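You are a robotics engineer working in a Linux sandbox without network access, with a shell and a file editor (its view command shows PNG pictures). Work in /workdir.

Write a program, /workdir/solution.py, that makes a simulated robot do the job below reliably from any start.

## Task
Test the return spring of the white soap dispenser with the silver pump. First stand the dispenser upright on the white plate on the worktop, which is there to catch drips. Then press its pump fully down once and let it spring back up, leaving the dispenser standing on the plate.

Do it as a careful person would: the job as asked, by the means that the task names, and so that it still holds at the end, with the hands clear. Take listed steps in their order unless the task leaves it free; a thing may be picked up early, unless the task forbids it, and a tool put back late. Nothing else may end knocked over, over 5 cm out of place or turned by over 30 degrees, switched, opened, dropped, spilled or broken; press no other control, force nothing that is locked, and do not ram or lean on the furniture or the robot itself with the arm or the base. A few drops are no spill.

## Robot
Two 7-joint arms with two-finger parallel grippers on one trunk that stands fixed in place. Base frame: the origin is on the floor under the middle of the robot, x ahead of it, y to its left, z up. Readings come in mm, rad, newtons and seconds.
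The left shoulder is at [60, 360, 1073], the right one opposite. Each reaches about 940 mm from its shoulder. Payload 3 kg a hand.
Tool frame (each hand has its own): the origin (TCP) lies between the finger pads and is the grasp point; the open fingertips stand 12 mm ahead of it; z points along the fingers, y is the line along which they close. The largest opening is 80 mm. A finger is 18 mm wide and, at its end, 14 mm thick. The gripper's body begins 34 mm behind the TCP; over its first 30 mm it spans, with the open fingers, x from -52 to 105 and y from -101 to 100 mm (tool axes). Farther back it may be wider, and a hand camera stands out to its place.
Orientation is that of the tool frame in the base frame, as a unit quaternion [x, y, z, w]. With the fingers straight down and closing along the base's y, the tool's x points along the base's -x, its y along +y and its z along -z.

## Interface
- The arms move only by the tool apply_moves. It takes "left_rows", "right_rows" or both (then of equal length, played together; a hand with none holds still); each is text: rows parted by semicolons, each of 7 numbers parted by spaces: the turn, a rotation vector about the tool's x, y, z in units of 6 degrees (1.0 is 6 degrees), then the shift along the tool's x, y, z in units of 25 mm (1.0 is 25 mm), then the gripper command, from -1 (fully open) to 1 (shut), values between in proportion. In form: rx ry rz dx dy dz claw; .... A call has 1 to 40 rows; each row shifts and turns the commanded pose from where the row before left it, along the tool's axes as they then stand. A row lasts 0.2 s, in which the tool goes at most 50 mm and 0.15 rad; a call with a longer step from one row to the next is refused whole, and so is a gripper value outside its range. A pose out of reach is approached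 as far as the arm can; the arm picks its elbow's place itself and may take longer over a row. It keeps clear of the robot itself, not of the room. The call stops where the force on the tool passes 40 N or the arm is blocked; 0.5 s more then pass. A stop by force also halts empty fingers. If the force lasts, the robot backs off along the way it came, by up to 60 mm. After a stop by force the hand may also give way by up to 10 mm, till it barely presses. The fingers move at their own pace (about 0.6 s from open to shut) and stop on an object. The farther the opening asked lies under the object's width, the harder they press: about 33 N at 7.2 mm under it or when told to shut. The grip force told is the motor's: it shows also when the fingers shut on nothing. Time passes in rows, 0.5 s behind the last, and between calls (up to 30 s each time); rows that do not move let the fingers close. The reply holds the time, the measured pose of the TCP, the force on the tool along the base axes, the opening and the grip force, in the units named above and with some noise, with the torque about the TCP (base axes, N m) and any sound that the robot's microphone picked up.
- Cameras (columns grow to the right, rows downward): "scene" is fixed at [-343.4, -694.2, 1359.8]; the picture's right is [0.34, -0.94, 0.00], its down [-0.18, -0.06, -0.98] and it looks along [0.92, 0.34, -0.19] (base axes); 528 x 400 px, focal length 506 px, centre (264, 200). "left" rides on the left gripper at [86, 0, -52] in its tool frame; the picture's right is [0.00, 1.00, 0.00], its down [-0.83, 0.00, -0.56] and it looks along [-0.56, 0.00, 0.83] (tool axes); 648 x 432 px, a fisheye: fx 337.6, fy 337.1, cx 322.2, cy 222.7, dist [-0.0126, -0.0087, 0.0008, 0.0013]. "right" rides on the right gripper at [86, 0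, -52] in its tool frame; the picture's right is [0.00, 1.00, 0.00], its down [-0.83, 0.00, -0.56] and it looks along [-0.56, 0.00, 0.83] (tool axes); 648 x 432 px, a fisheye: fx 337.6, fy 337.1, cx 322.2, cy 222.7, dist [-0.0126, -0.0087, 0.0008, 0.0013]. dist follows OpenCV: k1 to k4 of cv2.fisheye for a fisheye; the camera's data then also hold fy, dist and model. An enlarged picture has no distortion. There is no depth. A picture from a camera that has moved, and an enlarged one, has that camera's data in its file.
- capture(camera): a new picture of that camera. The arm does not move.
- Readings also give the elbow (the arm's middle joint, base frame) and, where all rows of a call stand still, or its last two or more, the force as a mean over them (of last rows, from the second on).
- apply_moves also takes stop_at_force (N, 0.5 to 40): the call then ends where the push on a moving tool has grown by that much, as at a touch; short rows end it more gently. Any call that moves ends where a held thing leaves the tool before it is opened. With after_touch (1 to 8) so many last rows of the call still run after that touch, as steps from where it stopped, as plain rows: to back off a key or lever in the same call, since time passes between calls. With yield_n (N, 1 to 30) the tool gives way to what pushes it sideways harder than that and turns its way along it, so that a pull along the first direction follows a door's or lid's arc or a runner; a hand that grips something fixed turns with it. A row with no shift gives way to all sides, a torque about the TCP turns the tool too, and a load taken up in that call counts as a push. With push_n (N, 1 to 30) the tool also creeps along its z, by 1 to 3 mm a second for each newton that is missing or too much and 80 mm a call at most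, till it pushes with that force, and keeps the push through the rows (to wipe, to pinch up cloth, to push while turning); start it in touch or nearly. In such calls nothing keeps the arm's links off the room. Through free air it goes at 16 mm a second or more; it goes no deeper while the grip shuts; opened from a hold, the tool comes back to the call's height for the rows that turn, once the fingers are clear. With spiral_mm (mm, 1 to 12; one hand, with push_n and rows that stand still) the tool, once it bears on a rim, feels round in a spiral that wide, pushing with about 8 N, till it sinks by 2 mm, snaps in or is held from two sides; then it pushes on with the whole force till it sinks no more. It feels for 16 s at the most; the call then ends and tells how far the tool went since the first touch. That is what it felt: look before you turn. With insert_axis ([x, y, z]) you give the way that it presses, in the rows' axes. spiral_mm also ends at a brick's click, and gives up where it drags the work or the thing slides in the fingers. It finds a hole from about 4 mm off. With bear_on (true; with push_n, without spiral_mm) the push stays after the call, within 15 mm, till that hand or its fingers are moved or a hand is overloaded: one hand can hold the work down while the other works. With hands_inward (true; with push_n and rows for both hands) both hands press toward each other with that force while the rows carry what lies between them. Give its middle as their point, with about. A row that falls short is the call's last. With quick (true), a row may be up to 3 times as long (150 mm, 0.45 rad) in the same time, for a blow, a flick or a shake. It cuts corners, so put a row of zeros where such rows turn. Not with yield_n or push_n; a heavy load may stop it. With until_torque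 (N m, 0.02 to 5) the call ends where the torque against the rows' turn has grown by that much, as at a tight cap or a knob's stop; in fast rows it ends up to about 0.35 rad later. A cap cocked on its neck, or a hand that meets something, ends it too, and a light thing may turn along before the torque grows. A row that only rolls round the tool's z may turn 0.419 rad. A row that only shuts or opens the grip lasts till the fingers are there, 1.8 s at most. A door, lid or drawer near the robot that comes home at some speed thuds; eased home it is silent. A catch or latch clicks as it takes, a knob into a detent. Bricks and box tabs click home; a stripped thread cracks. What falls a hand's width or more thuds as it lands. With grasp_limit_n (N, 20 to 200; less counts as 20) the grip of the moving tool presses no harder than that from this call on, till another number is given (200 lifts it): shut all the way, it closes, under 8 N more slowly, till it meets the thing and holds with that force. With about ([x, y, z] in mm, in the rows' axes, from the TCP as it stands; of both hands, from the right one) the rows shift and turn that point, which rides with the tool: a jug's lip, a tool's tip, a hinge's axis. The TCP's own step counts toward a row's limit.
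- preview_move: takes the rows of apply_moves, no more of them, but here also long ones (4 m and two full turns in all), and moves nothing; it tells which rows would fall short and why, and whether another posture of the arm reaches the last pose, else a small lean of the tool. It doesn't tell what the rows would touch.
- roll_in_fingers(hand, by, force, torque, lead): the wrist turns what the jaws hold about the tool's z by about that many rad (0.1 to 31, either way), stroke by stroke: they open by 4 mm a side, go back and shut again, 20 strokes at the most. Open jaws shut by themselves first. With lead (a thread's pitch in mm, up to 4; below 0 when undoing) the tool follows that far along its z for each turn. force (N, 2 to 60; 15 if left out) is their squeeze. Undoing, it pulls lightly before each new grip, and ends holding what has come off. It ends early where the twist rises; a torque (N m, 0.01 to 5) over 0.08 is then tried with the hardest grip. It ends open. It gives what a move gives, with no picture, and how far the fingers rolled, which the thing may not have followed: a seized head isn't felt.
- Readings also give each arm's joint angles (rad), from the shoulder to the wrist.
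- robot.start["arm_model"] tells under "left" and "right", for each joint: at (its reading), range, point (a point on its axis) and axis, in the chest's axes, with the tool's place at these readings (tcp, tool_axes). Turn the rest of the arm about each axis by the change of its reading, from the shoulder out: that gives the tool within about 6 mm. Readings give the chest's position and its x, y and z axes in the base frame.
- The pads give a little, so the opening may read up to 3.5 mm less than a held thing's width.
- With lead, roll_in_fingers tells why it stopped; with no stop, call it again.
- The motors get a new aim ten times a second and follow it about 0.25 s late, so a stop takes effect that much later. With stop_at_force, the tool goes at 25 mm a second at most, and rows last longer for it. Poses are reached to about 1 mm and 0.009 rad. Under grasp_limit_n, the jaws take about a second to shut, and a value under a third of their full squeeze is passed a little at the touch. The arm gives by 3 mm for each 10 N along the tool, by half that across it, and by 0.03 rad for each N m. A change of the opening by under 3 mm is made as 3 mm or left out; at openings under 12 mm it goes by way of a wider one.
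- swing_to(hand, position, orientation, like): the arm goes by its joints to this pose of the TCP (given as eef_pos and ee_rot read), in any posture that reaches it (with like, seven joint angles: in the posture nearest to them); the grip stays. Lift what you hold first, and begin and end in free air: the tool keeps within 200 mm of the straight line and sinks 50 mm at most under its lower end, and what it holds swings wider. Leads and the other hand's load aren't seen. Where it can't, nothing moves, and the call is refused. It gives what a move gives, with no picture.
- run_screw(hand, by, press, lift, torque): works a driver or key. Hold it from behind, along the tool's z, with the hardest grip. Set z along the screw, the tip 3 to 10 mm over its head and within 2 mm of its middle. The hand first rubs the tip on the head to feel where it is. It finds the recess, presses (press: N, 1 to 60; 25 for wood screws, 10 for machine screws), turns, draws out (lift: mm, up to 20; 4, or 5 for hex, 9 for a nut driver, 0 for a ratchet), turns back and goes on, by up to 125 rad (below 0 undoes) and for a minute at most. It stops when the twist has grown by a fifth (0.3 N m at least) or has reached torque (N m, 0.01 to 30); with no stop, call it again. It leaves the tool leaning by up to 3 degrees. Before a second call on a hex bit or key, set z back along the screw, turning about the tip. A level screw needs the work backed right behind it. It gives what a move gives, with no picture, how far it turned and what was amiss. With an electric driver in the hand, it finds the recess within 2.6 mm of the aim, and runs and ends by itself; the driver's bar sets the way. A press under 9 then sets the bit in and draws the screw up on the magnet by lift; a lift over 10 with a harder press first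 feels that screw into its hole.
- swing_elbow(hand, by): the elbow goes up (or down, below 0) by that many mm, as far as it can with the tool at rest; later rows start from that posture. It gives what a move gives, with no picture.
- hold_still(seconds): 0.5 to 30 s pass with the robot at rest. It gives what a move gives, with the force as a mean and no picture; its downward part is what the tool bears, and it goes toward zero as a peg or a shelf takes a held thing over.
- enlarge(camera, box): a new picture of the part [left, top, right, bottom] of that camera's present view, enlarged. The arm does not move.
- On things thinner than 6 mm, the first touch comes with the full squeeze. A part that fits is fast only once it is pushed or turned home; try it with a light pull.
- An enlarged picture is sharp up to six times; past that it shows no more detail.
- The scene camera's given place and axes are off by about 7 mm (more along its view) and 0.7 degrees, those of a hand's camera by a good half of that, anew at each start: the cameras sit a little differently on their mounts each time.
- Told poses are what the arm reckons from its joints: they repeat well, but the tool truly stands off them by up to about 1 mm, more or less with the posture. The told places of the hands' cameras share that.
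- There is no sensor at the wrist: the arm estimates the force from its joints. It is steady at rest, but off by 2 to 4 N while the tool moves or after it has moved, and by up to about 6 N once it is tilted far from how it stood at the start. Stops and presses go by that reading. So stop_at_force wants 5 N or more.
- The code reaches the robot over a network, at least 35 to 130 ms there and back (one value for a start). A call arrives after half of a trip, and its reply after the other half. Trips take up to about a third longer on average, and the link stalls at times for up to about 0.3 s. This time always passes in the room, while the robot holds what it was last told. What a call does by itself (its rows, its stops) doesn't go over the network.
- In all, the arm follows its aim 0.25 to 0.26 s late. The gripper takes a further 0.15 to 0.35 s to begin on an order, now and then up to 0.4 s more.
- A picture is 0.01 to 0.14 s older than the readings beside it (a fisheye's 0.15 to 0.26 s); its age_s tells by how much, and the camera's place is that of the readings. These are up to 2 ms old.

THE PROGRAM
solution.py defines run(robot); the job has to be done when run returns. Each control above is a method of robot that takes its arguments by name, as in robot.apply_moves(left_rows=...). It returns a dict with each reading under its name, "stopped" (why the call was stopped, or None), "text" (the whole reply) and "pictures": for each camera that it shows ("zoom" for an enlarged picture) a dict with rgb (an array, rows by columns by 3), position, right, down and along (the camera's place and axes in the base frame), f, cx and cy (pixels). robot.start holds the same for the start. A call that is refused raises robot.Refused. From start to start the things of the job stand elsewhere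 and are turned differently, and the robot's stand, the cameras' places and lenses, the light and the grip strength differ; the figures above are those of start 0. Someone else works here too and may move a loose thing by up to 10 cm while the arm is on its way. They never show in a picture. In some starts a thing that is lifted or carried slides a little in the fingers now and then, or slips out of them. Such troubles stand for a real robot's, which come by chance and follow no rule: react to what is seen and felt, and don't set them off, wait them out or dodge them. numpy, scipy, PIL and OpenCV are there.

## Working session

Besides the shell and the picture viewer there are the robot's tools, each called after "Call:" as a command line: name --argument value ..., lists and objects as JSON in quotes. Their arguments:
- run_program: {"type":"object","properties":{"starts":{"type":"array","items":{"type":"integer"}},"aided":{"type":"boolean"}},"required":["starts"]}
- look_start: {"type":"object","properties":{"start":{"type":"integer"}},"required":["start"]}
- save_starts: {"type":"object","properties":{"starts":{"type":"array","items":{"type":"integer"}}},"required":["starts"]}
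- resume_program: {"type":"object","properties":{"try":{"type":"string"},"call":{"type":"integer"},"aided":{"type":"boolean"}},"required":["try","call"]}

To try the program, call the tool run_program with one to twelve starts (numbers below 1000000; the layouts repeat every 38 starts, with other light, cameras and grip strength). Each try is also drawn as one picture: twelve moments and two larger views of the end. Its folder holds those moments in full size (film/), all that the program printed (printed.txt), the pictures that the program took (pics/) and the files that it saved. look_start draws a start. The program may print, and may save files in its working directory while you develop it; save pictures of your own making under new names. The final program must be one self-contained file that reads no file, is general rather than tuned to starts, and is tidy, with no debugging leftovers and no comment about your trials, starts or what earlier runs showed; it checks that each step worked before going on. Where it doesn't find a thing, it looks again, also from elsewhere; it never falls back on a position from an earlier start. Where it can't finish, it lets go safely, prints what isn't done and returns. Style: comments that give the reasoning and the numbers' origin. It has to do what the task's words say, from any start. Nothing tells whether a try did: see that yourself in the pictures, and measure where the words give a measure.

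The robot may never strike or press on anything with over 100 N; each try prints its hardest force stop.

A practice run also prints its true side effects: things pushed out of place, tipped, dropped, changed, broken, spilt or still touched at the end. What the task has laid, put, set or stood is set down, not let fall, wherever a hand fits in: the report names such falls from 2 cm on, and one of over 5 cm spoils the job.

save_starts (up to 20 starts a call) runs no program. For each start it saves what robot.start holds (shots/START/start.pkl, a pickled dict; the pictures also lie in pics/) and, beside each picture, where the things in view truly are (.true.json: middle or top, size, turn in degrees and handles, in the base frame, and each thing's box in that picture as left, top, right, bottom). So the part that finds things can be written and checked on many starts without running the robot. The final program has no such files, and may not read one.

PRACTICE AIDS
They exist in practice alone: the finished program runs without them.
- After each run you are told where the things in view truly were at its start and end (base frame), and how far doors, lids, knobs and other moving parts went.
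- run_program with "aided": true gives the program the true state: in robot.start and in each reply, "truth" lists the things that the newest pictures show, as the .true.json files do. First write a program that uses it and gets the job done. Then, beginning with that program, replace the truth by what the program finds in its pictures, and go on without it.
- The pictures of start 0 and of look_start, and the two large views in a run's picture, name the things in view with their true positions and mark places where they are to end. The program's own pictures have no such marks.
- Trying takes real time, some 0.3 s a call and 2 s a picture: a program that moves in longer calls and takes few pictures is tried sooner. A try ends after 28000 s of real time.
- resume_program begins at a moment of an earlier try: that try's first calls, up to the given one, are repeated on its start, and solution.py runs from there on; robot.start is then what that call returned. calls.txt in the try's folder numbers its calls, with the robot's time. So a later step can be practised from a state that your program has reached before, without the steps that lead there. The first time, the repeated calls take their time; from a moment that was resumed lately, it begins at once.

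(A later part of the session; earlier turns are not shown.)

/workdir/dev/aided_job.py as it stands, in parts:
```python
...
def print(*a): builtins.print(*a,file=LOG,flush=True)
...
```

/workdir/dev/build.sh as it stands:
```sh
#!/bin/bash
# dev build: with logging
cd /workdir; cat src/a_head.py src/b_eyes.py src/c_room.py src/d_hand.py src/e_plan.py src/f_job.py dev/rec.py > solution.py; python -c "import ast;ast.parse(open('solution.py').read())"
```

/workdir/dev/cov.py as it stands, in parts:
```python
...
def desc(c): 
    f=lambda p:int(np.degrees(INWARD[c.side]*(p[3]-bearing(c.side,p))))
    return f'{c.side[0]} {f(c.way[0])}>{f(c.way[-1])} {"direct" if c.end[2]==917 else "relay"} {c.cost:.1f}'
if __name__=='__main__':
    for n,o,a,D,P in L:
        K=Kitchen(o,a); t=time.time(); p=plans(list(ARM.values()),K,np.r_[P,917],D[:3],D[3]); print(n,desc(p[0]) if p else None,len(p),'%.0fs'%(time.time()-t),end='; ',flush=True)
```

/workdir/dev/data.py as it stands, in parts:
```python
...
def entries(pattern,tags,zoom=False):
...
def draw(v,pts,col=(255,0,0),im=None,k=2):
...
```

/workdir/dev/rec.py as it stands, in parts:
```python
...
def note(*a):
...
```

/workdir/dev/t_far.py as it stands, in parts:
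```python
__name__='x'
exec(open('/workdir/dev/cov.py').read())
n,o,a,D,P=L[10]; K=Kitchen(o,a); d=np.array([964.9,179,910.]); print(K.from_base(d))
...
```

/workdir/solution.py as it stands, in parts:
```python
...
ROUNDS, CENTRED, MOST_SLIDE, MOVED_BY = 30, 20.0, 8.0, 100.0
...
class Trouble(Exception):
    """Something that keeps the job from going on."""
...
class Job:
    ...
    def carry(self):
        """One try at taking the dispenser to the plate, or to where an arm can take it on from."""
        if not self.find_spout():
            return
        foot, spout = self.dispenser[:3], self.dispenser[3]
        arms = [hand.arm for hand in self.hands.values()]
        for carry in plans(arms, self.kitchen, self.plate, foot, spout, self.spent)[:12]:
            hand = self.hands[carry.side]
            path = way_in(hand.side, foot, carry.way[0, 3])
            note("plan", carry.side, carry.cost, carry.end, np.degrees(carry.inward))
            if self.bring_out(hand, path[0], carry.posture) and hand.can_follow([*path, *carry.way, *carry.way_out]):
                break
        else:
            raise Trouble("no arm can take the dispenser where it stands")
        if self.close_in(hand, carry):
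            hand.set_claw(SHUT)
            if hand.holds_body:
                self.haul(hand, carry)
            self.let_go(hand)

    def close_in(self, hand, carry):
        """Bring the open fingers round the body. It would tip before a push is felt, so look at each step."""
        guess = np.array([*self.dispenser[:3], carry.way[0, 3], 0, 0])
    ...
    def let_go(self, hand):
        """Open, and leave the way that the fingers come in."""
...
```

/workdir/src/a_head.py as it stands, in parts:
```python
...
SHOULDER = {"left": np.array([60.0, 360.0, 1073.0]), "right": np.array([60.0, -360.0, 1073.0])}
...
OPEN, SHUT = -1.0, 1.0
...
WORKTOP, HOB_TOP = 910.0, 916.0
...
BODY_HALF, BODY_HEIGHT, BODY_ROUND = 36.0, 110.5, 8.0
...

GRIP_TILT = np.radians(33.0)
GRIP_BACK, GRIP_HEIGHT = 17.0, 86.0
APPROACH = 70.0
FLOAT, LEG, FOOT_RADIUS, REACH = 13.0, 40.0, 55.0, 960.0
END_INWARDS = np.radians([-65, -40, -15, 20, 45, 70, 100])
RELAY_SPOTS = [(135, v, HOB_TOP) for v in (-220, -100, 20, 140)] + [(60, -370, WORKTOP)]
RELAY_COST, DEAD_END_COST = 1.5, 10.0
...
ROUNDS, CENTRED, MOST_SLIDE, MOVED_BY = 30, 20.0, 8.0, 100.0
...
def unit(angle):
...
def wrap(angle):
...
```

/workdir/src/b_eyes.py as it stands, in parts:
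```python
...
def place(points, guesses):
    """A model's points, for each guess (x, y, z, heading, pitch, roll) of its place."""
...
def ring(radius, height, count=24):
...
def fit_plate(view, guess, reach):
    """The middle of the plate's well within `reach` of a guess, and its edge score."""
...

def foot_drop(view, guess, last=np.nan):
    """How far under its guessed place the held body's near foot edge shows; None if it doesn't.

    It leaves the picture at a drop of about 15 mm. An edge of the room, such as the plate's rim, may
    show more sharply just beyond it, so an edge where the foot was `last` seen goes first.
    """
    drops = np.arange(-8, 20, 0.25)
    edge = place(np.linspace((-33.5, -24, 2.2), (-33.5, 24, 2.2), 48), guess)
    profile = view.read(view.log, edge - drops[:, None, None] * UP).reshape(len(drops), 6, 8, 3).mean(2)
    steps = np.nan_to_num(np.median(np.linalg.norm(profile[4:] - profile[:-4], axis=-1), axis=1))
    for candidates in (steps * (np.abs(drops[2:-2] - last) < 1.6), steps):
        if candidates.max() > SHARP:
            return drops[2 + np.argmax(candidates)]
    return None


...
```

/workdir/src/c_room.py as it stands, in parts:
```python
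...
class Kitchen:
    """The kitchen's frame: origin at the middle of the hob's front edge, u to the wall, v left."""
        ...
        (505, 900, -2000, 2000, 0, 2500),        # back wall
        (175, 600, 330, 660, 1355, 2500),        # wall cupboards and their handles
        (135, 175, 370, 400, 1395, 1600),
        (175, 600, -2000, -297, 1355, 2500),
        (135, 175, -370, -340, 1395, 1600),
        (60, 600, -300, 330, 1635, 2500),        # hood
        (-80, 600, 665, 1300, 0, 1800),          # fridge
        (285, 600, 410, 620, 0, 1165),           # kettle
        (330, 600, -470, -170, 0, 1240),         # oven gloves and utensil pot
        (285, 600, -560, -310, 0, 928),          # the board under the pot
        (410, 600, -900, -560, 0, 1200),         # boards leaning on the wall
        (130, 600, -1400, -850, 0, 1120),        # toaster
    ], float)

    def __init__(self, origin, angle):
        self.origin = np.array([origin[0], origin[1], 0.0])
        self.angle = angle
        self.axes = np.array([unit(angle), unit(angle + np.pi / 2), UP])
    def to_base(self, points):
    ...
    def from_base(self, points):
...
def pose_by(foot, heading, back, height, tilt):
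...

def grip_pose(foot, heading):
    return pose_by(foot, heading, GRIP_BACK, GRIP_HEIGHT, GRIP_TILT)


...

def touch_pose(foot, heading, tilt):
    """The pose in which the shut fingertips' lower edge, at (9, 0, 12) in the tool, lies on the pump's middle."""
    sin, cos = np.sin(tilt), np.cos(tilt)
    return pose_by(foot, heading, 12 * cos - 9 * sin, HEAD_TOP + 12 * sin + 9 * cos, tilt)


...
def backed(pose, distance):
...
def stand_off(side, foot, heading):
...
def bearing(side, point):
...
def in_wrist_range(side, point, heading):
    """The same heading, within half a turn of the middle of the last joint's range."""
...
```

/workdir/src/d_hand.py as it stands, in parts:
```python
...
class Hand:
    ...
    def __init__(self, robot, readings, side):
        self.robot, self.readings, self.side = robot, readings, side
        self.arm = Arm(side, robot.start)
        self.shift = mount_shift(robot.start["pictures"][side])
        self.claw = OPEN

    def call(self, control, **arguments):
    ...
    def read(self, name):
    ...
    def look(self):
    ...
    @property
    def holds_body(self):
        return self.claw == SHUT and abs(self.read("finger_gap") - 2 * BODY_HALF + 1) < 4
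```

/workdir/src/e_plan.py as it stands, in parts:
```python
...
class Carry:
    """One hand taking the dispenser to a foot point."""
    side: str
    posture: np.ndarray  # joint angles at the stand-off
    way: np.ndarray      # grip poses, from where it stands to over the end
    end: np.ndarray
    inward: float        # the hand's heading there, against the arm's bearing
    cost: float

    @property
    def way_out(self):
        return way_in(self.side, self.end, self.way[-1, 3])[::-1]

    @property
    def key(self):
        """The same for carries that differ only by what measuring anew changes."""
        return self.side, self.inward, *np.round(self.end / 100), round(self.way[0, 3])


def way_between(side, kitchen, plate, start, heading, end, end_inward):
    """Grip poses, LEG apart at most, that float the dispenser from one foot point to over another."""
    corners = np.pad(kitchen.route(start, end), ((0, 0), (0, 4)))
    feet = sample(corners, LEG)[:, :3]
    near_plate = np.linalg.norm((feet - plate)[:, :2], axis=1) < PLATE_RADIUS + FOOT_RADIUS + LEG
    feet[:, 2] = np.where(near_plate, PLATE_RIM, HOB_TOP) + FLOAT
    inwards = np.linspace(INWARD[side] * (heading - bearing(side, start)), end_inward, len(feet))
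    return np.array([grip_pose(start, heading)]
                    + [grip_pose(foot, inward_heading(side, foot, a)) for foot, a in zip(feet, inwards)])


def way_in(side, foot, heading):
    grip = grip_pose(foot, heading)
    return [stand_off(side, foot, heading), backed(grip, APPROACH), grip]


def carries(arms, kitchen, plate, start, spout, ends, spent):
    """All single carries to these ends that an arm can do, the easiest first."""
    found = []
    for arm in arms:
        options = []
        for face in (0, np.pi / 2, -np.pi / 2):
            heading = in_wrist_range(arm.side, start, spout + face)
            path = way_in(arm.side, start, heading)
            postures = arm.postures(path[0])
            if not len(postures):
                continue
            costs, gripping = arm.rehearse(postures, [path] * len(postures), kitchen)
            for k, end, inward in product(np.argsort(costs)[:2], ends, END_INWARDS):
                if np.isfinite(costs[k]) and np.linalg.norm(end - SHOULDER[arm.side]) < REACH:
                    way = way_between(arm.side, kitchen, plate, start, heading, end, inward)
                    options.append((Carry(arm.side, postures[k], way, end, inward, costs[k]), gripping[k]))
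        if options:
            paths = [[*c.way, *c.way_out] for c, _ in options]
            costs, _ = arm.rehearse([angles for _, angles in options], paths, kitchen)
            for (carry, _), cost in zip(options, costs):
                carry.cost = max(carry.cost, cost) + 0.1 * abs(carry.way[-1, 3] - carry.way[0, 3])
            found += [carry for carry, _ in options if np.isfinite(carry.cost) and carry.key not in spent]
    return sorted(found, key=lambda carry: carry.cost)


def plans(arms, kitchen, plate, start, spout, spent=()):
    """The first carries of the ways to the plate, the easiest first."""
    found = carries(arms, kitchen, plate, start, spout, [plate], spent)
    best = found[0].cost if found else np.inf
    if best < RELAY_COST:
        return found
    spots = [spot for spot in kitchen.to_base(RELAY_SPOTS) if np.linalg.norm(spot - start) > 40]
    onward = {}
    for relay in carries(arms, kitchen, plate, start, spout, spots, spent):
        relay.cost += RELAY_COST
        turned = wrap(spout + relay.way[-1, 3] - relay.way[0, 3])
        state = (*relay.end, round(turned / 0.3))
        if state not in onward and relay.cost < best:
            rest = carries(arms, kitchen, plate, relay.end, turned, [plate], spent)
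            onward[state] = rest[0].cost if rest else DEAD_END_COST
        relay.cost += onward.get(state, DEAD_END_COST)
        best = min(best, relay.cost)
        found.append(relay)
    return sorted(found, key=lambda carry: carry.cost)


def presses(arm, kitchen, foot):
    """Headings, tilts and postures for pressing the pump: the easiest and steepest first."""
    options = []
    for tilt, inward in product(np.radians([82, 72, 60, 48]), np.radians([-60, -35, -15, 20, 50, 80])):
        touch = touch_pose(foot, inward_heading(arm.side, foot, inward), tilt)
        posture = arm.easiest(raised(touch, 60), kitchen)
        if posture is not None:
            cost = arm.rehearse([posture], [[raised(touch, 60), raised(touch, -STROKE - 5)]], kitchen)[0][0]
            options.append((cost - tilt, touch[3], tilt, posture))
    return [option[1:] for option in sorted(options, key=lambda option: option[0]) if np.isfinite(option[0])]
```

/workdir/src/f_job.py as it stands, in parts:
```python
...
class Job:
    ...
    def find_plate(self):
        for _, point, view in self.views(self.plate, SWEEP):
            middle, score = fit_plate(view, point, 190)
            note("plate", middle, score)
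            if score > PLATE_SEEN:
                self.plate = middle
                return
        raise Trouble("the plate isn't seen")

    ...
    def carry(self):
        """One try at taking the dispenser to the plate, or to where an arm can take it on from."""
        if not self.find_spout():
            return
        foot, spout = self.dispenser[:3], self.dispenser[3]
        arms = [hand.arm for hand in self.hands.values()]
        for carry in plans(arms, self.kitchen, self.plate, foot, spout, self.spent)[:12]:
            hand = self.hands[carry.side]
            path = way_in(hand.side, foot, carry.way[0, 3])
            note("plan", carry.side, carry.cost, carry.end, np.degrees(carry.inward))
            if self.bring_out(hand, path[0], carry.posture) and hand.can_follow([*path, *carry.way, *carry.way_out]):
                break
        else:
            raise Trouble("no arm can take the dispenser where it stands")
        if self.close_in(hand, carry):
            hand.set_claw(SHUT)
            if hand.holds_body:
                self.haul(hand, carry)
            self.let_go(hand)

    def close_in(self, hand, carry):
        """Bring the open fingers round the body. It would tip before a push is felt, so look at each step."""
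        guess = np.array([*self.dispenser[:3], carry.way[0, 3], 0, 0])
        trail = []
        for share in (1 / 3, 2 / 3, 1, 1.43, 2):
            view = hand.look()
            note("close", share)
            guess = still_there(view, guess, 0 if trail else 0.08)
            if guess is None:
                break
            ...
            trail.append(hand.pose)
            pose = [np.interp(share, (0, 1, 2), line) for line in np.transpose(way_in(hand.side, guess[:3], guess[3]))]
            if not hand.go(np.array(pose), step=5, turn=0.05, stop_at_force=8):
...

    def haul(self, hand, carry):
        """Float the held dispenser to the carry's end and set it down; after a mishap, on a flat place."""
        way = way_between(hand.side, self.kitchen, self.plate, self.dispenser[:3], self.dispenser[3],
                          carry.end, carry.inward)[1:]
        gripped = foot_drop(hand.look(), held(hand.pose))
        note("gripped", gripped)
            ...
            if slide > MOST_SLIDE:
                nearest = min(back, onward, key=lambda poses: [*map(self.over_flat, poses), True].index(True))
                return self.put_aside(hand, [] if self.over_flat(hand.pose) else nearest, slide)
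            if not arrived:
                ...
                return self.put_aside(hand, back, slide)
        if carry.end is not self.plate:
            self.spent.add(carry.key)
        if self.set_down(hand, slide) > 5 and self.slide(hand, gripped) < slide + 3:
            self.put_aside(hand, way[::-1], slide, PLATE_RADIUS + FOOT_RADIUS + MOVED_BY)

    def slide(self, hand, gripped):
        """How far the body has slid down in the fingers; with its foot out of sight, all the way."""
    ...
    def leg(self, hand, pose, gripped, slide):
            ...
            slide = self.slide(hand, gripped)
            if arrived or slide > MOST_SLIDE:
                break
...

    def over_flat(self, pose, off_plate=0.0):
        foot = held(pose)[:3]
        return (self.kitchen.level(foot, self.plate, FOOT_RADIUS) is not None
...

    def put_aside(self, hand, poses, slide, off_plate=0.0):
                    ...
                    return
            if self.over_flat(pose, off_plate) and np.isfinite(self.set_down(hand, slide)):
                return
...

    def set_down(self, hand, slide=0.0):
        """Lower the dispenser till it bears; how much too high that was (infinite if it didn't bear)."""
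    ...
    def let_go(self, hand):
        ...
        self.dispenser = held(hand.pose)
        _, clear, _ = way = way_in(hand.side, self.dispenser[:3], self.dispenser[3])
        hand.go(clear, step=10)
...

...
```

View /workdir/pics/z.png

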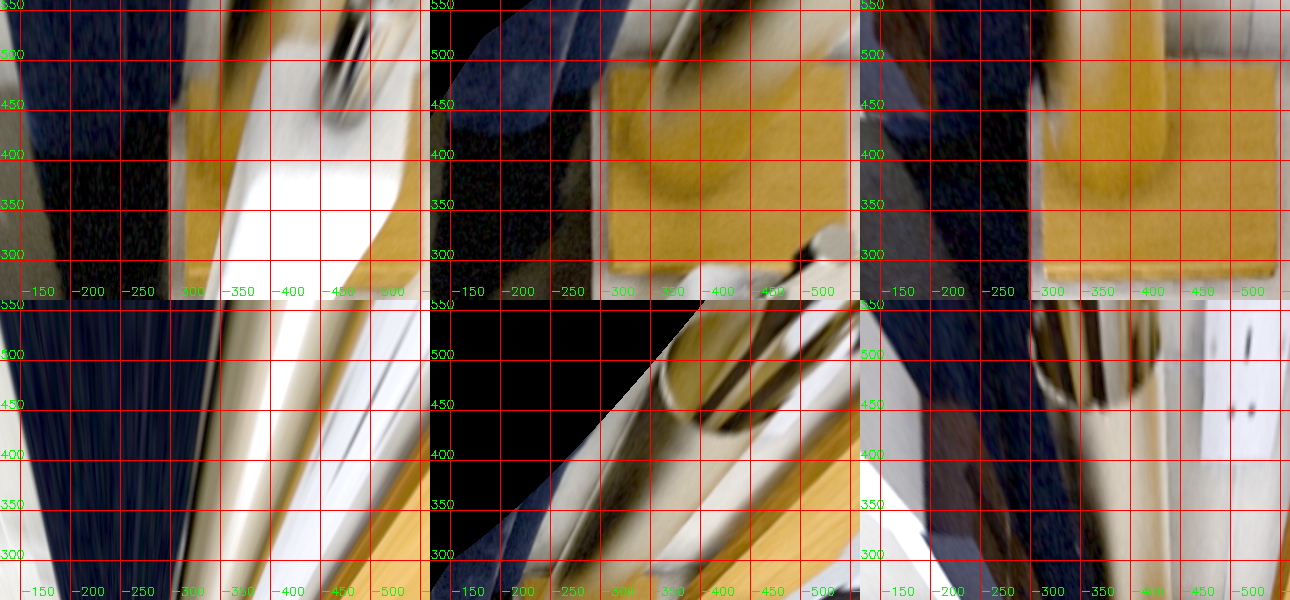

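```bash
cd /workdir && python - <<'EOF'
s=open('src/c_room.py').read()
s=s.replace('''        (330, 600, -470, -170, 0, 1240),         # oven gloves and utensil pot
''','''        (415, 600, -300, -140, 0, 1200),         # oven gloves
        (360, 600, -410, -350, 0, 1110),         # round pot, as two boxes, and the utensils in it
        (385, 600, -438, -322, 0, 1110),
        (330, 600, -470, -300, 1110, 1240),
''')
a=s.index("def grip_pose("); b=s.index("def touch_pose(")
s=s[:a]+'''@dataclass(frozen=True)
class Grip:
    """A way to hold the dispenser: the TCP's place against its foot point, and what the fingers close on."""
    back: float
    height: float
    tilt: float
    width: float
    faces: tuple  # the hand's possible headings, in quarter turns from the spout's

    def pose(self, foot, heading):
        return pose_by(foot, heading, self.back, self.height, self.tilt)

    def held(self, pose):
        """The dispenser's place (foot, heading, pitch, roll) in a hand at this pose."""
        guess = pose - (0, 0, 0, 0, self.tilt, 0)
        guess[:3] = place(np.array([[self.back, 0, -self.height]]), guess)[0, 0]
        return guess


BY_BODY = Grip(17, 86, np.radians(33), 2 * BODY_HALF, (0, 1, -1))
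BY_EDGE = Grip(24, 92, np.radians(28), 2 * BODY_HALF, (0, 1, -1))
BY_SPOUT = Grip(27, 159, np.radians(36), 6, (2,))


'''+s[b:]
open('src/c_room.py','w').write(s)

s=open('src/a_head.py').read()
s=s.replace('''GRIP_TILT = np.radians(33.0)
GRIP_BACK, GRIP_HEIGHT = 17.0, 86.0
''','').replace('''[(60, -370, WORKTOP)]''','''[(60, v, WORKTOP) for v in (-370, -500)]''').replace("13.0, 40.0, 55.0, 960.0","13.0, 40.0, 55.0, 970.0")
open('src/a_head.py','w').write(s)

s=open('src/d_hand.py').read()
s=s.replace("        self.claw = OPEN\n","        self.claw, self.grip = OPEN, BY_BODY\n")
s=s.replace('''    def holds_body(self):
        return self.claw == SHUT and abs(self.read("finger_gap") - 2 * BODY_HALF + 1) < 4''','''    def holds(self):
        return self.claw == SHUT and abs(self.read("finger_gap") - self.grip.width + 1) < 4

    @property
    def held(self):
        return self.grip.held(self.pose)''')
open('src/d_hand.py','w').write(s)

s=open('src/e_plan.py').read()
s=s.replace("    side: str\n","    side: str\n    grip: Grip\n")
s=s.replace("way_in(self.side, self.end,","way_in(self.side, self.grip, self.end,")
s=s.replace("return self.side, self.inward,","return self.side, self.grip, self.inward,")
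s=s.replace("def way_between(side, kitchen,","def way_between(side, grip, kitchen,").replace("grip_pose(start, heading)","grip.pose(start, heading)").replace("grip_pose(foot, inward","grip.pose(foot, inward")
s=s.replace('''def way_in(side, foot, heading):
    grip = grip_pose(foot, heading)
    return [stand_off(side, foot, heading), backed(grip, APPROACH), grip]''','''def way_in(side, grip, foot, heading):
    pose = grip.pose(foot, heading)
    return [stand_off(side, foot, heading), backed(pose, APPROACH), pose]''')
s=s.replace("def carries(arms, kitchen,","def carries(arms, grip, kitchen,")
s=s.replace('''        for face in (0, np.pi / 2, -np.pi / 2):
            heading = in_wrist_range(arm.side, start, spout + face)
            path = way_in(arm.side, start, heading)''','''        for face in grip.faces:
            heading = in_wrist_range(arm.side, start, spout + face * np.pi / 2)
            path = way_in(arm.side, grip, start, heading)''')
s=s.replace("way_between(arm.side, kitchen,","way_between(arm.side, grip, kitchen,").replace("Carry(arm.side, postures","Carry(arm.side, grip, postures")
a=s.index("def plans("); b=s.index("def presses(")
s=s[:a]+'''def plans(arms, grip, kitchen, plate, start, spout, spent=()):
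    """The first carries of the ways to the plate, the easiest first."""
    spots = [spot for spot in kitchen.to_base(RELAY_SPOTS) if np.linalg.norm(spot - start) > 40]
    if grip is BY_BODY:
        found = carries(arms, grip, kitchen, plate, start, spout, [plate], spent)
    else:
        found, spots = [], [spot for spot in spots if spot[2] == WORKTOP]
    best = found[0].cost if found else np.inf
    if best < RELAY_COST:
        return found
    onward = {}
    for relay in carries(arms, grip, kitchen, plate, start, spout, spots, spent):
        relay.cost += RELAY_COST
        turned = wrap(spout + relay.way[-1, 3] - relay.way[0, 3])
        state = (*relay.end, round(turned / 0.3))
        if state not in onward and relay.cost < best:
            rest = carries(arms, BY_BODY, kitchen, plate, relay.end, turned, [plate], spent)
            onward[state] = rest[0].cost if rest else DEAD_END_COST
        relay.cost += onward.get(state, DEAD_END_COST)
        best = min(best, relay.cost)
        found.append(relay)
    return sorted(found, key=lambda carry: carry.cost)


'''+s[b:]
open('src/e_plan.py','w').write(s)

s=open('src/f_job.py').read()
s=s.replace("holds_body","holds").replace("held(hand.pose)","hand.held")
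s=s.replace('''        for carry in plans(arms, self.kitchen, self.plate, foot, spout, self.spent)[:12]:
            hand = self.hands[carry.side]
            path = way_in(hand.side, foot,''','''        for carry in chain.from_iterable(plans(arms, grip, self.kitchen, self.plate, foot, spout, self.spent)[:12]
                                         for grip in (BY_BODY, BY_EDGE, BY_SPOUT)):
            hand = self.hands[carry.side]
            hand.grip = carry.grip
            path = way_in(hand.side, hand.grip, foot,''')
s=s.replace('note("plan", carry.side,','note("plan", carry.side + str(carry.grip.back),')
s=s.replace("way_in(hand.side, guess[:3]","way_in(hand.side, hand.grip, guess[:3]").replace("way_in(hand.side, self.dispenser[:3]","way_in(hand.side, hand.grip, self.dispenser[:3]")
s=s.replace("way_between(hand.side, self.kitchen","way_between(hand.side, hand.grip, self.kitchen")
s=s.replace("gripped = foot_drop(hand.look(), hand.held)","gripped = 0.0 if hand.grip is BY_SPOUT else foot_drop(hand.look(), hand.held)")
s=s.replace('''        guess = hand.held
        drop''','''        if hand.grip is BY_SPOUT:
            return 0.0
        guess = hand.held
        drop''')
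s=s.replace('''    def over_flat(self, pose, off_plate=0.0):
        foot = held(pose)[:3]''','''    def over_flat(self, hand, pose, off_plate=0.0):
        foot = hand.grip.held(pose)[:3]''').replace("self.over_flat(pose, off","self.over_flat(hand, pose, off").replace("self.over_flat(hand.pose)","self.over_flat(hand, hand.pose)").replace("[*map(self.over_flat, poses), True].index(True)","[*(self.over_flat(hand, p) for p in poses), True].index(True)")
s=s.replace("            if arrived or slide > MOST_SLIDE:","            if arrived or slide > MOST_SLIDE or not hand.holds:")
open('src/f_job.py','w').write(s)

s=open('dev/cov.py').read()
s=s.replace("if __name__","def allplans(K,P,d,h):\n    for g in (BY_BODY,BY_EDGE,BY_SPOUT):\n        p=plans(list(ARM.values()),g,K,np.r_[P,917],d,h)\n        if p: break\n    return p\nif __name__").replace("plans(list(ARM.values()),K,np.r_[P,917],D[:3],D[3])","allplans(K,P,D[:3],D[3])").replace("f'{c.side[0]} ","f'{c.side[0]}{c.grip.back} ")
open('dev/cov.py','w').write(s)
EOF
dev/build.sh; cd dev; cat > cov3.py <<'EOF'
import sys
__name__='x'
exec(open('/workdir/dev/cov.py').read())
rng=np.random.default_rng(int(sys.argv[1])); costs=[]
for n,o,a,D,P in L:
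    K=Kitchen(o,a)
    for k in range(3):
        while True:
            d=D[:3]+rng.uniform(55,100)*unit(a+rng.uniform(-2.2,.6)); u,v,_=K.from_base(d)
            if u>-50 and v<-335 and (u<242 or v<-600): break
        p=allplans(K,P,d,D[3])
        c=p[0].cost if p else 99; costs.append(c)
        if c>7 or p[0].grip is not BY_BODY: print(n,round(np.degrees(a)),K.from_base(d).round()[:2],'dist',[round(np.linalg.norm((d-s)[:2])) for s in SHOULDER.values()],'spout in',round(np.degrees(wrap(D[3]-bearing('right',d)))),desc(p[0]) if p else None,flush=True)
print(sys.argv[1:],np.percentile(costs,[25,50,75,90]).round(1))
EOF
export OMP_NUM_THREADS=1; python cov3.py 1 > /tmp/a.txt & python cov3.py 2 > /tmp/b.txt; wait; cat /tmp/a.txt /tmp/b.txt
```

```text
shot9 45 [ 141. -495.] dist [975, 1002] spout in -33 None
shot10 45 [ 195. -445.] dist [954, 1029] spout in -78 None
shot11 45 [  29. -622.] dist [1005, 928] spout in -40 r17 -40>20 relay 7.1
shot12 46 [  86. -483.] dist [965, 997] spout in -33 l24 -10>-41 relay 7.0
shot12 46 [  78. -488.] dist [966, 992] spout in -32 l24 -10>-41 relay 6.8
shot15 0 [ 108. -617.] dist [1334, 800] spout in 173 r27 -7>-15 relay 2.4
shot15 0 [ 147. -585.] dist [1327, 817] spout in 169 r27 -11>-41 relay 2.1
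shot21 0 [ 231. -491.] dist [1243, 761] spout in -173 r27 7>-67 relay 3.1
shot21 0 [ 201. -546.] dist [1273, 759] spout in -168 r27 12>20 relay 2.6
['1'] [0.4 1.3 3.7 5.1]
shot11 45 [  47. -575.] dist [967, 923] spout in -43 r17 -43>20 relay 7.4
shot11 45 [  52. -590.] dist [983, 934] spout in -42 r24 -43>-66 relay 8.7
shot12 46 [ 140. -457.] dist [966, 1039] spout in -35 l24 -6>-41 relay 7.2
shot12 46 [  82. -497.] dist [976, 999] spout in -32 None
shot12 46 [ 150. -450.] dist [965, 1046] spout in -36 l24 -5>-41 relay 7.0
shot20 45 [ 170. -458.] dist [959, 1013] spout in -45 l24 2>20 relay 6.6
shot20 45 [ 142. -480.] dist [967, 994] spout in -44 l24 0>20 relay 7.5
shot20 45 [ 184. -449.] dist [958, 1023] spout in -46 l17 3>-66 relay 7.0
shot21 0 [ 217. -540.] dist [1277, 770] spout in -169 r27 11>20 relay 2.8
['2'] [0.4 1.1 3.7 5.3]
```

Call:
run_program --starts '[48,53]' --aided true

```text
start 48: the program ran to its end; ended at 184 s after 121 calls; force stops 0; side effects: none; picture: runs/017_start48/film.png
truly, at the start (base frame, mm): soap dispenser middle [904.0, 158.0, 974.0], turned 39.0 degrees; side plate middle [170.0, 729.0, 919.0], turned -44.0 degrees; soap pump middle [912.0, 148.0, 1067.0], slid to -0.0 (shut 0.0, open 13.0); hob minus key middle [628.0, 235.0, 916.0], slid to -0.0 (shut 0.0, open 2.0); hob plus key middle [656.0, 206.0, 916.0], slid to -0.0 (shut 0.0, open 2.0); back right ring key middle [571.0, 291.0, 916.0], slid to -0.0 (shut 0.0, open 2.0); hob power key middle [699.0, 164.0, 916.0], slid to -0.0 (shut 0.0, open 2.0); back left ring key middle [536.0, 327.0, 916.0], slid to -0.0 (shut 0.0, open 2.0); front left ring key middle [465.0, 397.0, 916.0], slid to -0.0 (shut 0.0, open 2.0)
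truly, at the end (base frame, mm): soap dispenser middle [171.0, 727.0, 981.0], turned 138.0 degrees; side plate middle [170.0, 729.0, 919.0], turned -44.0 degrees; soap pump middle [179.0, 736.0, 1074.0], slid to -0.0 (shut 0.0, open 13.0); front left ring key middle [465.0, 397.0, 916.0], slid to -0.0 (shut 0.0, open 2.0); front right ring key middle [501.0, 362.0, 916.0], slid to -0.0 (shut 0.0, open 2.0); back left ring key middle [536.0, 327.0, 916.0], slid to -0.0 (shut 0.0, open 2.0); back right ring key middle [571.0, 291.0, 916.0], slid to -0.0 (shut 0.0, open 2.0)
truly, parts that move: soap pump slides from 0 (shut) to 13 (open) mm: -0 at the start, -0 to 13 on the way, -0 at the end; hob minus key slides from 0 (shut) to 2 (open) mm: -0 at the start, -0 to -0 on the way, -0 at the end; hob plus key slides from 0 (shut) to 2 (open) mm: -0 at the start, -0 to -0 on the way, -0 at the end; back right ring key slides from 0 (shut) to 2 (open) mm: -0 at the start, -0 to -0 on the way, -0 at the end; hob power key slides from 0 (shut) to 2 (open) mm: -0 at the start, -0 to -0 on the way, -0 at the end; back left ring key slides from 0 (shut) to 2 (open) mm: -0 at the start, -0 to -0 on the way, -0 at the end; front left ring key slides from 0 (shut) to 2 (open) mm: -0 at the start, -0 to -0 on the way, -0 at the end; kettle lid turns from 0 (shut) to 80 (open) degrees: -0 at the start, -0 to -0 on the way, -0 at the end
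Done: the dispenser stands on the plate; its pump was pressed once and sprang back.

start 53: the program ran to its end; ended at 260 s after 172 calls; force stops 0; side effects: none; picture: runs/017_start53/film.png
truly, at the start (base frame, mm): soap dispenser middle [687.0, -721.0, 974.0], turned -130.0 degrees; side plate middle [632.0, 269.0, 919.0], turned -31.0 degrees; soap pump middle [678.0, -713.0, 1067.0], slid to -0.0 (shut 0.0, open 13.0)
truly, at the end (base frame, mm): soap dispenser middle [632.0, 269.0, 981.0], turned -113.0 degrees; side plate middle [632.0, 269.0, 919.0], turned -31.0 degrees; soap pump middle [621.0, 274.0, 1074.0], slid to -0.0 (shut 0.0, open 13.0)
truly, parts that move: soap pump slides from 0 (shut) to 13 (open) mm: -0 at the start, -0 to 13 on the way, -0 at the end; kettle lid turns from 0 (shut) to 80 (open) degrees: -0 at the start, -0 to -0 on the way, -0 at the end; hob power key slides from 0 (shut) to 2 (open) mm: -0 at the start, -0 to -0 on the way, -0 at the end; hob plus key slides from 0 (shut) to 2 (open) mm: -0 at the start, -0 to -0 on the way, -0 at the end; cutlery drawer slides from 0 (shut) to 404 (open) mm: 0 at the start, 0 to 0 on the way, 0 at the end; left browning dial turns from 0 (shut) to 180 (open) degrees: 60 at the start, 60 to 60 on the way, 60 at the end; right browning dial turns from 0 (shut) to 180 (open) degrees: 60 at the start, 60 to 60 on the way, 60 at the end; left toaster cancel key slides from 0 (shut) to 2 (open) mm: -0 at the start, -0 to -0 on the way, -0 at the end
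Done: the dispenser stands on the plate; its pump was pressed once and sprang back.
```

```bash
cd /workdir && dev/show.sh '017*' | cut -c1-900; awk '/# plan right27/{f=1} f{print} /# plate/{if(f)exit}' runs/017_start53/log.txt | cut -c1-170 | head -50
```

```text
== 017_start48: Done: the dispenser stands on the plate; its pump was pressed once and sprang back.
PLAN left17 2.26 in-65.00 | G0.25 down-2.06(25) stroke13.24 sunk-2.00 
== 017_start53: Done: the dispenser stands on the plate; its pump was pressed once and sprang back.
PLAN right17 0.35 in20.00 | 0.35/0.26 G1.75 h4:None ASIDE0,20.95 down-0.00(4) PLAN right17 0.35 in20.00 | 0.40/0.32 G1.00 down0.12(28) stroke13.44 sunk-1.00 
```

```bash
cd /workdir && dev/build.sh && python - <<'EOF'
s=open('solution.py').read()
s=s.replace("for grip in (BY_BODY, BY_EDGE, BY_SPOUT))","for grip in ((BY_BODY,) if self.spent else (BY_SPOUT, BY_EDGE, BY_BODY)))")
s=s.replace("            self.let_go(hand)\n\n    def close_in","            self.let_go(hand)\n            if self.spent: raise Trouble('test over')\n\n    def close_in")
open('solution.py','w').write(s)
EOF
grep -c "test over" solution.py
```

```text
1
```

Call:
run_program --starts '[53,59,47]' --aided true

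```text
start 53: the program ran to its end; ended at 72 s after 37 calls; force stops 0; side effects: none; picture: runs/018_start53/film.png
truly, at the start (base frame, mm): soap dispenser middle [687.0, -721.0, 974.0], turned -130.0 degrees; side plate middle [632.0, 269.0, 919.0], turned -31.0 degrees; soap pump middle [678.0, -713.0, 1067.0], slid to -0.0 (shut 0.0, open 13.0)
truly, at the end (base frame, mm): soap dispenser middle [685.0, -550.0, 974.0], turned -122.0 degrees; side plate middle [632.0, 269.0, 919.0], turned -31.0 degrees; soap pump middle [674.0, -543.0, 1067.0], slid to -0.0 (shut 0.0, open 13.0)
truly, parts that move: soap pump slides from 0 (shut) to 13 (open) mm: -0 at the start, -0 to -0 on the way, -0 at the end; kettle lid turns from 0 (shut) to 80 (open) degrees: -0 at the start, -0 to -0 on the way, -0 at the end; hob power key slides from 0 (shut) to 2 (open) mm: -0 at the start, -0 to -0 on the way, -0 at the end; back left ring key slides from 0 (shut) to 2 (open) mm: -0 at the start, -0 to -0 on the way, -0 at the end; front right ring key slides from 0 (shut) to 2 (open) mm: -0 at the start, -0 to -0 on the way, -0 at the end; back right ring key slides from 0 (shut) to 2 (open) mm: -0 at the start, -0 to -0 on the way, -0 at the end; front left ring key slides from 0 (shut) to 2 (open) mm: -0 at the start, -0 to -0 on the way, -0 at the end; hob minus key slides from 0 (shut) to 2 (open) mm: -0 at the start, -0 to -0 on the way, -0 at the end
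Not done: standing the dispenser on the plate and pressing the pump: test over.

start 59: the program ran to its end; ended at 69 s after 36 calls; force stops 0; side effects: none; picture: runs/018_start59/film.png
truly, at the start (base frame, mm): soap dispenser middle [664.0, -665.0, 974.0], turned -107.0 degrees; side plate middle [586.0, 316.0, 919.0], turned -174.0 degrees; soap pump middle [653.0, -661.0, 1067.0], slid to -0.0 (shut 0.0, open 13.0); front left ring key middle [560.0, -48.0, 916.0], slid to -0.0 (shut 0.0, open 2.0); front right ring key middle [560.0, -98.0, 916.0], slid to -0.0 (shut 0.0, open 2.0); back left ring key middle [560.0, -148.0, 916.0], slid to -0.0 (shut 0.0, open 2.0); back right ring key middle [560.0, -198.0, 916.0], slid to -0.0 (shut 0.0, open 2.0)
truly, at the end (base frame, mm): soap dispenser middle [582.0, -549.0, 974.0], turned -90.0 degrees; side plate middle [586.0, 316.0, 919.0], turned -174.0 degrees; soap pump middle [570.0, -549.0, 1067.0], slid to -0.0 (shut 0.0, open 13.0); hob power key middle [560.0, -378.0, 916.0], slid to -0.0 (shut 0.0, open 2.0); hob plus key middle [560.0, -318.0, 916.0], slid to -0.0 (shut 0.0, open 2.0); hob minus key middle [560.0, -278.0, 916.0], slid to -0.0 (shut 0.0, open 2.0)
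truly, parts that move: soap pump slides from 0 (shut) to 13 (open) mm: -0 at the start, -0 to -0 on the way, -0 at the end; front left ring key slides from 0 (shut) to 2 (open) mm: -0 at the start, -0 to -0 on the way, -0 at the end; front right ring key slides from 0 (shut) to 2 (open) mm: -0 at the start, -0 to -0 on the way, -0 at the end; back left ring key slides from 0 (shut) to 2 (open) mm: -0 at the start, -0 to -0 on the way, -0 at the end; back right ring key slides from 0 (shut) to 2 (open) mm: -0 at the start, -0 to -0 on the way, -0 at the end; hob power key slides from 0 (shut) to 2 (open) mm: -0 at the start, -0 to -0 on the way, -0 at the end; hob plus key slides from 0 (shut) to 2 (open) mm: -0 at the start, -0 to -0 on the way, -0 at the end; hob minus key slides from 0 (shut) to 2 (open) mm: -0 at the start, -0 to -0 on the way, -0 at the end
Not done: standing the dispenser on the plate and pressing the pump: test over.

start 47: the program ran to its end; ended at 72 s after 40 calls; force stops 0; side effects: none; picture: runs/018_start47/film.png
truly, at the start (base frame, mm): soap dispenser middle [886.0, 46.0, 974.0], turned 80.0 degrees; side plate middle [313.0, 614.0, 919.0], turned -166.0 degrees; soap pump middle [898.0, 44.0, 1067.0], slid to -0.0 (shut 0.0, open 13.0); front left ring key middle [465.0, 397.0, 916.0], slid to -0.0 (shut 0.0, open 2.0); front right ring key middle [501.0, 362.0, 916.0], slid to -0.0 (shut 0.0, open 2.0); back left ring key middle [536.0, 327.0, 916.0], slid to -0.0 (shut 0.0, open 2.0)
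truly, at the end (base frame, mm): soap dispenser middle [841.0, 61.0, 974.0], turned 45.0 degrees; side plate middle [313.0, 614.0, 919.0], turned -166.0 degrees; soap pump middle [849.0, 53.0, 1067.0], slid to -0.0 (shut 0.0, open 13.0); front left ring key middle [465.0, 397.0, 916.0], slid to -0.0 (shut 0.0, open 2.0); front right ring key middle [501.0, 362.0, 916.0], slid to -0.0 (shut 0.0, open 2.0); back left ring key middle [536.0, 327.0, 916.0], slid to -0.0 (shut 0.0, open 2.0); back right ring key middle [571.0, 291.0, 916.0], slid to -0.0 (shut 0.0, open 2.0)
truly, parts that move: soap pump slides from 0 (shut) to 13 (open) mm: -0 at the start, -0 to -0 on the way, -0 at the end; front left ring key slides from 0 (shut) to 2 (open) mm: -0 at the start, -0 to -0 on the way, -0 at the end; front right ring key slides from 0 (shut) to 2 (open) mm: -0 at the start, -0 to -0 on the way, -0 at the end; back left ring key slides from 0 (shut) to 2 (open) mm: -0 at the start, -0 to -0 on the way, -0 at the end; kettle lid turns from 0 (shut) to 80 (open) degrees: -0 at the start, -0 to -0 on the way, -0 at the end; oven function dial turns from 0 (shut) to 180 (open) degrees: 0 at the start, 0 to 0 on the way, 0 at the end; kettle drawer slides from 0 (shut) to 404 (open) mm: 0 at the start, 0 to 0 on the way, 0 at the end; hob power key slides from 0 (shut) to 2 (open) mm: -0 at the start, -0 to -0 on the way, -0 at the end
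Not done: standing the dispenser on the plate and pressing the pump: test over.
```

```bash
cd /workdir && dev/show.sh '018*' | cut -c1-900; awk '/# plan right27/{f=1} f{print} /# plate/{if(f)exit}' runs/018_start53/log.txt | grep -v captu | cut -c1-150 | head -50
```

```text
== 018_start47: Not done: standing the dispenser on the plate and pressing the pump: test over.
D0.35 PLAN left24 5.67 in20.00 | G1.50 down-0.81(4) 
== 018_start53: Not done: standing the dispenser on the plate and pressing the pump: test over.
PLAN right27 3.13 in-15.00 | 0.28/0.18 G0.00 down0.00(0) 
== 018_start59: Not done: standing the dispenser on the plate and pressing the pump: test over.
PLAN right27 2.95 in20.00 | G0.00 down0.42(0) 
  # plan right27 3.13 [684.52, -549.03, 910.0] -15.00
12 swing 23.9 r [732.6, -137.4, 1149.4] F [1.1, 1.1, -0.8] gap 80.0 | D [687.0, -721.0, 974.0] -130.0 0 P [632.0, 269.0] pump -0.0  
13 swing 26.6 r [540.2, -623.5, 1127.9] F [1.5, 1.3, 2.2] gap 80.0 | D [687.0, -721.0, 974.0] -130.0 0 P [632.0, 269.0] pump -0.0  
14 preview every row is in reach
  # close 0.33
  # still [685.3, -721.1, 910.0, -41.0, 0.0, 0.0] 0.44 0.22
16 apply 29.5 r [569.9, -635.2, 1121.5] F [0.3, 1.1, 0.4] gap 80.0 | D [687.0, -721.0, 974.0] -130.0 0 P [632.0, 269.0] pump -0.0  
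  # close 0.67
  # still [684.7, -720.0, 910.0, -41.0, 0.0, 0.0] 0.45 0.21
18 apply 32.2 r [594.9, -649.9, 1116.7] F [1.9, 0.1, 0.8] gap 80.0 | D [687.0, -721.0, 974.0] -130.0 0 P [632.0, 269.0] pump -0.0  
  # close 1
  # still [685.7, -720.5, 910.0, -41.0, 0.0, 0.0] 0.38 0.19
20 apply 35.0 r [623.0, -666.0, 1111.0] F [1.5, 0.5, 1.4] gap 80.0 | D [687.0, -721.0, 974.0] -130.0 0 P [632.0, 269.0] pump -0.0  
  # close 1.43
  # still [686.8, -720.5, 910.0, -41.0, 0.0, 0.0] 0.28 0.18
22 apply 38.1 r [642.3, -681.1, 1092.2] F [1.4, 0.6, 1.5] gap 80.0 | D [687.0, -721.0, 974.0] -130.0 0 P [632.0, 269.0] pump -0.0  
  # close 2
  # still [686.3, -720.0, 910.0, -41.0, 0.0, 0.0] 0.30 0.15
24 apply 41.1 r [665.5, -702.6, 1068.8] F [1.7, 0.1, 2.3] gap 80.0 | D [687.0, -721.0, 974.0] -130.0 0 P [632.0, 269.0] pump -0.0  
25 apply 43.9 r [665.6, -702.5, 1068.9] F [2.4, 0.8, 2.5] gap 6.8 | D [687.0, -721.0, 974.0] -130.0 0 P [632.0, 269.0] pump -0.0  
  # gripped 0.00
26 apply 45.0 r [665.3, -703.2, 1069.2] F [1.0, 1.7, 0.2] gap 6.8 | D [686.0, -722.0, 974.0] -131.0 0 P [632.0, 269.0] pump -0.0 stopped in row 3 (rig
27 apply 46.8 r [666.0, -701.5, 1088.5] F [1.3, 0.3, -2.8] gap 6.8 | D [688.0, -720.0, 994.0] -131.0 0 P [632.0, 269.0] pump -0.0  
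28 apply 49.2 r [665.1, -668.7, 1088.1] F [0.7, 0.9, -3.5] gap 6.8 | D [687.0, -687.0, 993.0] -129.0 0 P [632.0, 269.0] pump -0.0  
29 apply 51.6 r [663.7, -635.4, 1087.8] F [0.8, 0.5, -2.5] gap 6.8 | D [686.0, -653.0, 993.0] -128.0 0 P [632.0, 269.0] pump -0.0  
30 apply 53.9 r [663.6, -601.2, 1088.0] F [2.2, 0.9, -2.9] gap 6.8 | D [686.0, -618.0, 993.0] -126.0 0 P [632.0, 269.0] pump -0.0  
31 apply 56.3 r [663.0, -568.1, 1088.0] F [1.9, 0.3, -3.7] gap 6.8 | D [686.0, -584.0, 993.0] -124.0 0 P [632.0, 269.0] pump -0.0  
32 apply 58.7 r [661.6, -535.1, 1088.0] F [2.4, 0.7, -3.5] gap 6.8 | D [685.0, -550.0, 993.0] -122.0 0 P [632.0, 269.0] pump -0.0  
33 apply 61.3 r [660.7, -534.8, 1069.1] F [0.5, 1.3, -0.3] gap 6.8 | D [685.0, -550.0, 974.0] -122.0 0 P [632.0, 269.0] pump -0.0 stopped in row 10 (r
  # down 0.00 True
34 apply 64.7 r [661.0, -535.0, 1069.6] F [1.0, 0.9, 1.1] gap 79.7 | D [685.0, -550.0, 974.0] -122.0 0 P [632.0, 269.0] pump -0.0  
35 apply 67.1 r [612.9, -506.0, 1109.3] F [0.8, 1.2, 2.0] gap 79.7 | D [685.0, -550.0, 974.0] -122.0 0 P [632.0, 269.0] pump -0.0  
36 apply 68.9 r [540.7, -482.8, 1129.2] F [1.9, 1.3, 2.1] gap 79.7 | D [685.0, -550.0, 974.0] -122.0 0 P [632.0, 269.0] pump -0.0  
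37 swing 72.2 r [325.3, -406.5, 1269.7] F [1.2, 0.9, 0.8] gap 79.7 | D [685.0, -550.0, 974.0] -122.0 0 P [632.0, 269.0] pump -0.0  
```

```bash
cd /workdir/dev && cat > t_plate2.py <<'EOF'
exec(open('/workdir/dev/data.py').read())
last={}
for e in entries('01[3567]*',('haul',)):
    if e['P'] is not None and np.linalg.norm(e['D'][:2]-e['P'])<12: last[e['name']]=e
ims=[]
for n,e in last.items():
    P=np.r_[e['P'],917]; m,s=fit_plate(e['view'],P,8); m2,s2=fit_plate(e['view'],P,110)
    riv=max(fit_plate(e['view'],P+d*unit(a),8)[1] for d in(40,70,100) for a in np.arange(0,6.2,.5))
    print(n[4:],(m-P)[:2].round(),round(s,2),(m2-P)[:2].round(),round(s2,2),'rival',round(riv,2),end=' | ')
    ims.append(draw(e['view'],m+ring(95,11,60),k=.7))
cv2.imwrite('/workdir/pics/z.png',np.hstack(ims[:3])[::-1,::-1,::-1])
EOF
python t_plate2.py
```

```text
start1 [ 3. -6.] 0.14 [ 3. -6.] 0.14 rival 0.1 | start49 [-2.  0.] 0.2 [-2.  0.] 0.2 rival 0.09 | start50 [-0.  1.] 0.17 [-0.  1.] 0.17 rival 0.08 | start78 [-0. -1.] 0.15 [-0. -1.] 0.15 rival 0.11 | start79 [3. 1.] 0.16 [3. 1.] 0.16 rival 0.08 | start40 [ 5. -2.] 0.13 [ 5. -2.] 0.13 rival 0.08 | start41 [0. 1.] 0.17 [0. 1.] 0.17 rival 0.11 | start47 [3. 0.] 0.15 [3. 0.] 0.15 rival 0.08 | start78 [-0. -1.] 0.2 [-0. -1.] 0.2 rival 0.08 | start42 [-1. -3.] 0.15 [-1. -3.] 0.15 rival 0.08 | start43 [-0. -1.] 0.18 [-0. -1.] 0.18 rival 0.07 | start44 [ 2. -1.] 0.13 [ 2. -1.] 0.13 rival 0.08 | start45 [-1. -0.] 0.19 [-1. -0.] 0.19 rival 0.07 | start46 [0. 0.] 0.19 [0. 0.] 0.19 rival 0.09 | start52 [-1. -2.] 0.17 [-1. -2.] 0.16 rival 0.09 | start48 [10. -3.] 0.15 [11. -3.] 0.15 rival 0.1 | start53 [-2. -4.] 0.09 [108.  -8.] 0.08 rival 0.08 | 
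```

View /workdir/pics/z.png

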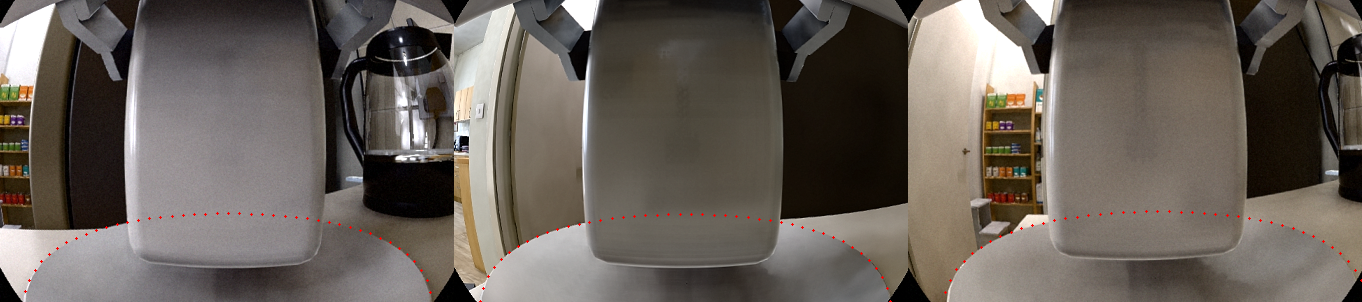

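```bash
cd /workdir && python - <<'EOF'
s=open('src/f_job.py').read()
s=s.replace('''        if carry.end is not self.plate:
            self.spent.add(carry.key)
        if self.set_down(hand, slide) > 5 and self.slide(hand, gripped) < slide + 3:
''','''        if carry.end is not self.plate:
            self.spent.add(carry.key)
        if (carry.end is self.plate and plate_moved(hand.look(), self.plate)
                or self.set_down(hand, slide) > 5 and self.slide(hand, gripped) < slide + 3):
''')
open('src/f_job.py','w').write(s)
s=open('src/b_eyes.py').read()
s=s.replace('''def foot_drop(''','''def plate_moved(view, middle):
    """Whether the rim shows plainly better elsewhere."""
    note("moved", fit_plate(view, middle, MOVED_BY + 10), fit_plate(view, middle, CENTRED))
    return fit_plate(view, middle, MOVED_BY + 10)[1] > fit_plate(view, middle, CENTRED)[1] + 0.03


def foot_drop(''')
open('src/b_eyes.py','w').write(s)
EOF
dev/build.sh && python - <<'EOF'
s=open('solution.py').read()
s=s.replace("                self.plate = middle\n","                self.plate = middle + (self.plate is None) * 70 * unit(self.robot.start['right_eef_pos'][0] * 7 + middle[0])\n                note('fake', self.plate - middle)\n")
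open('solution.py','w').write(s)
EOF
```

```text
(no output)
```

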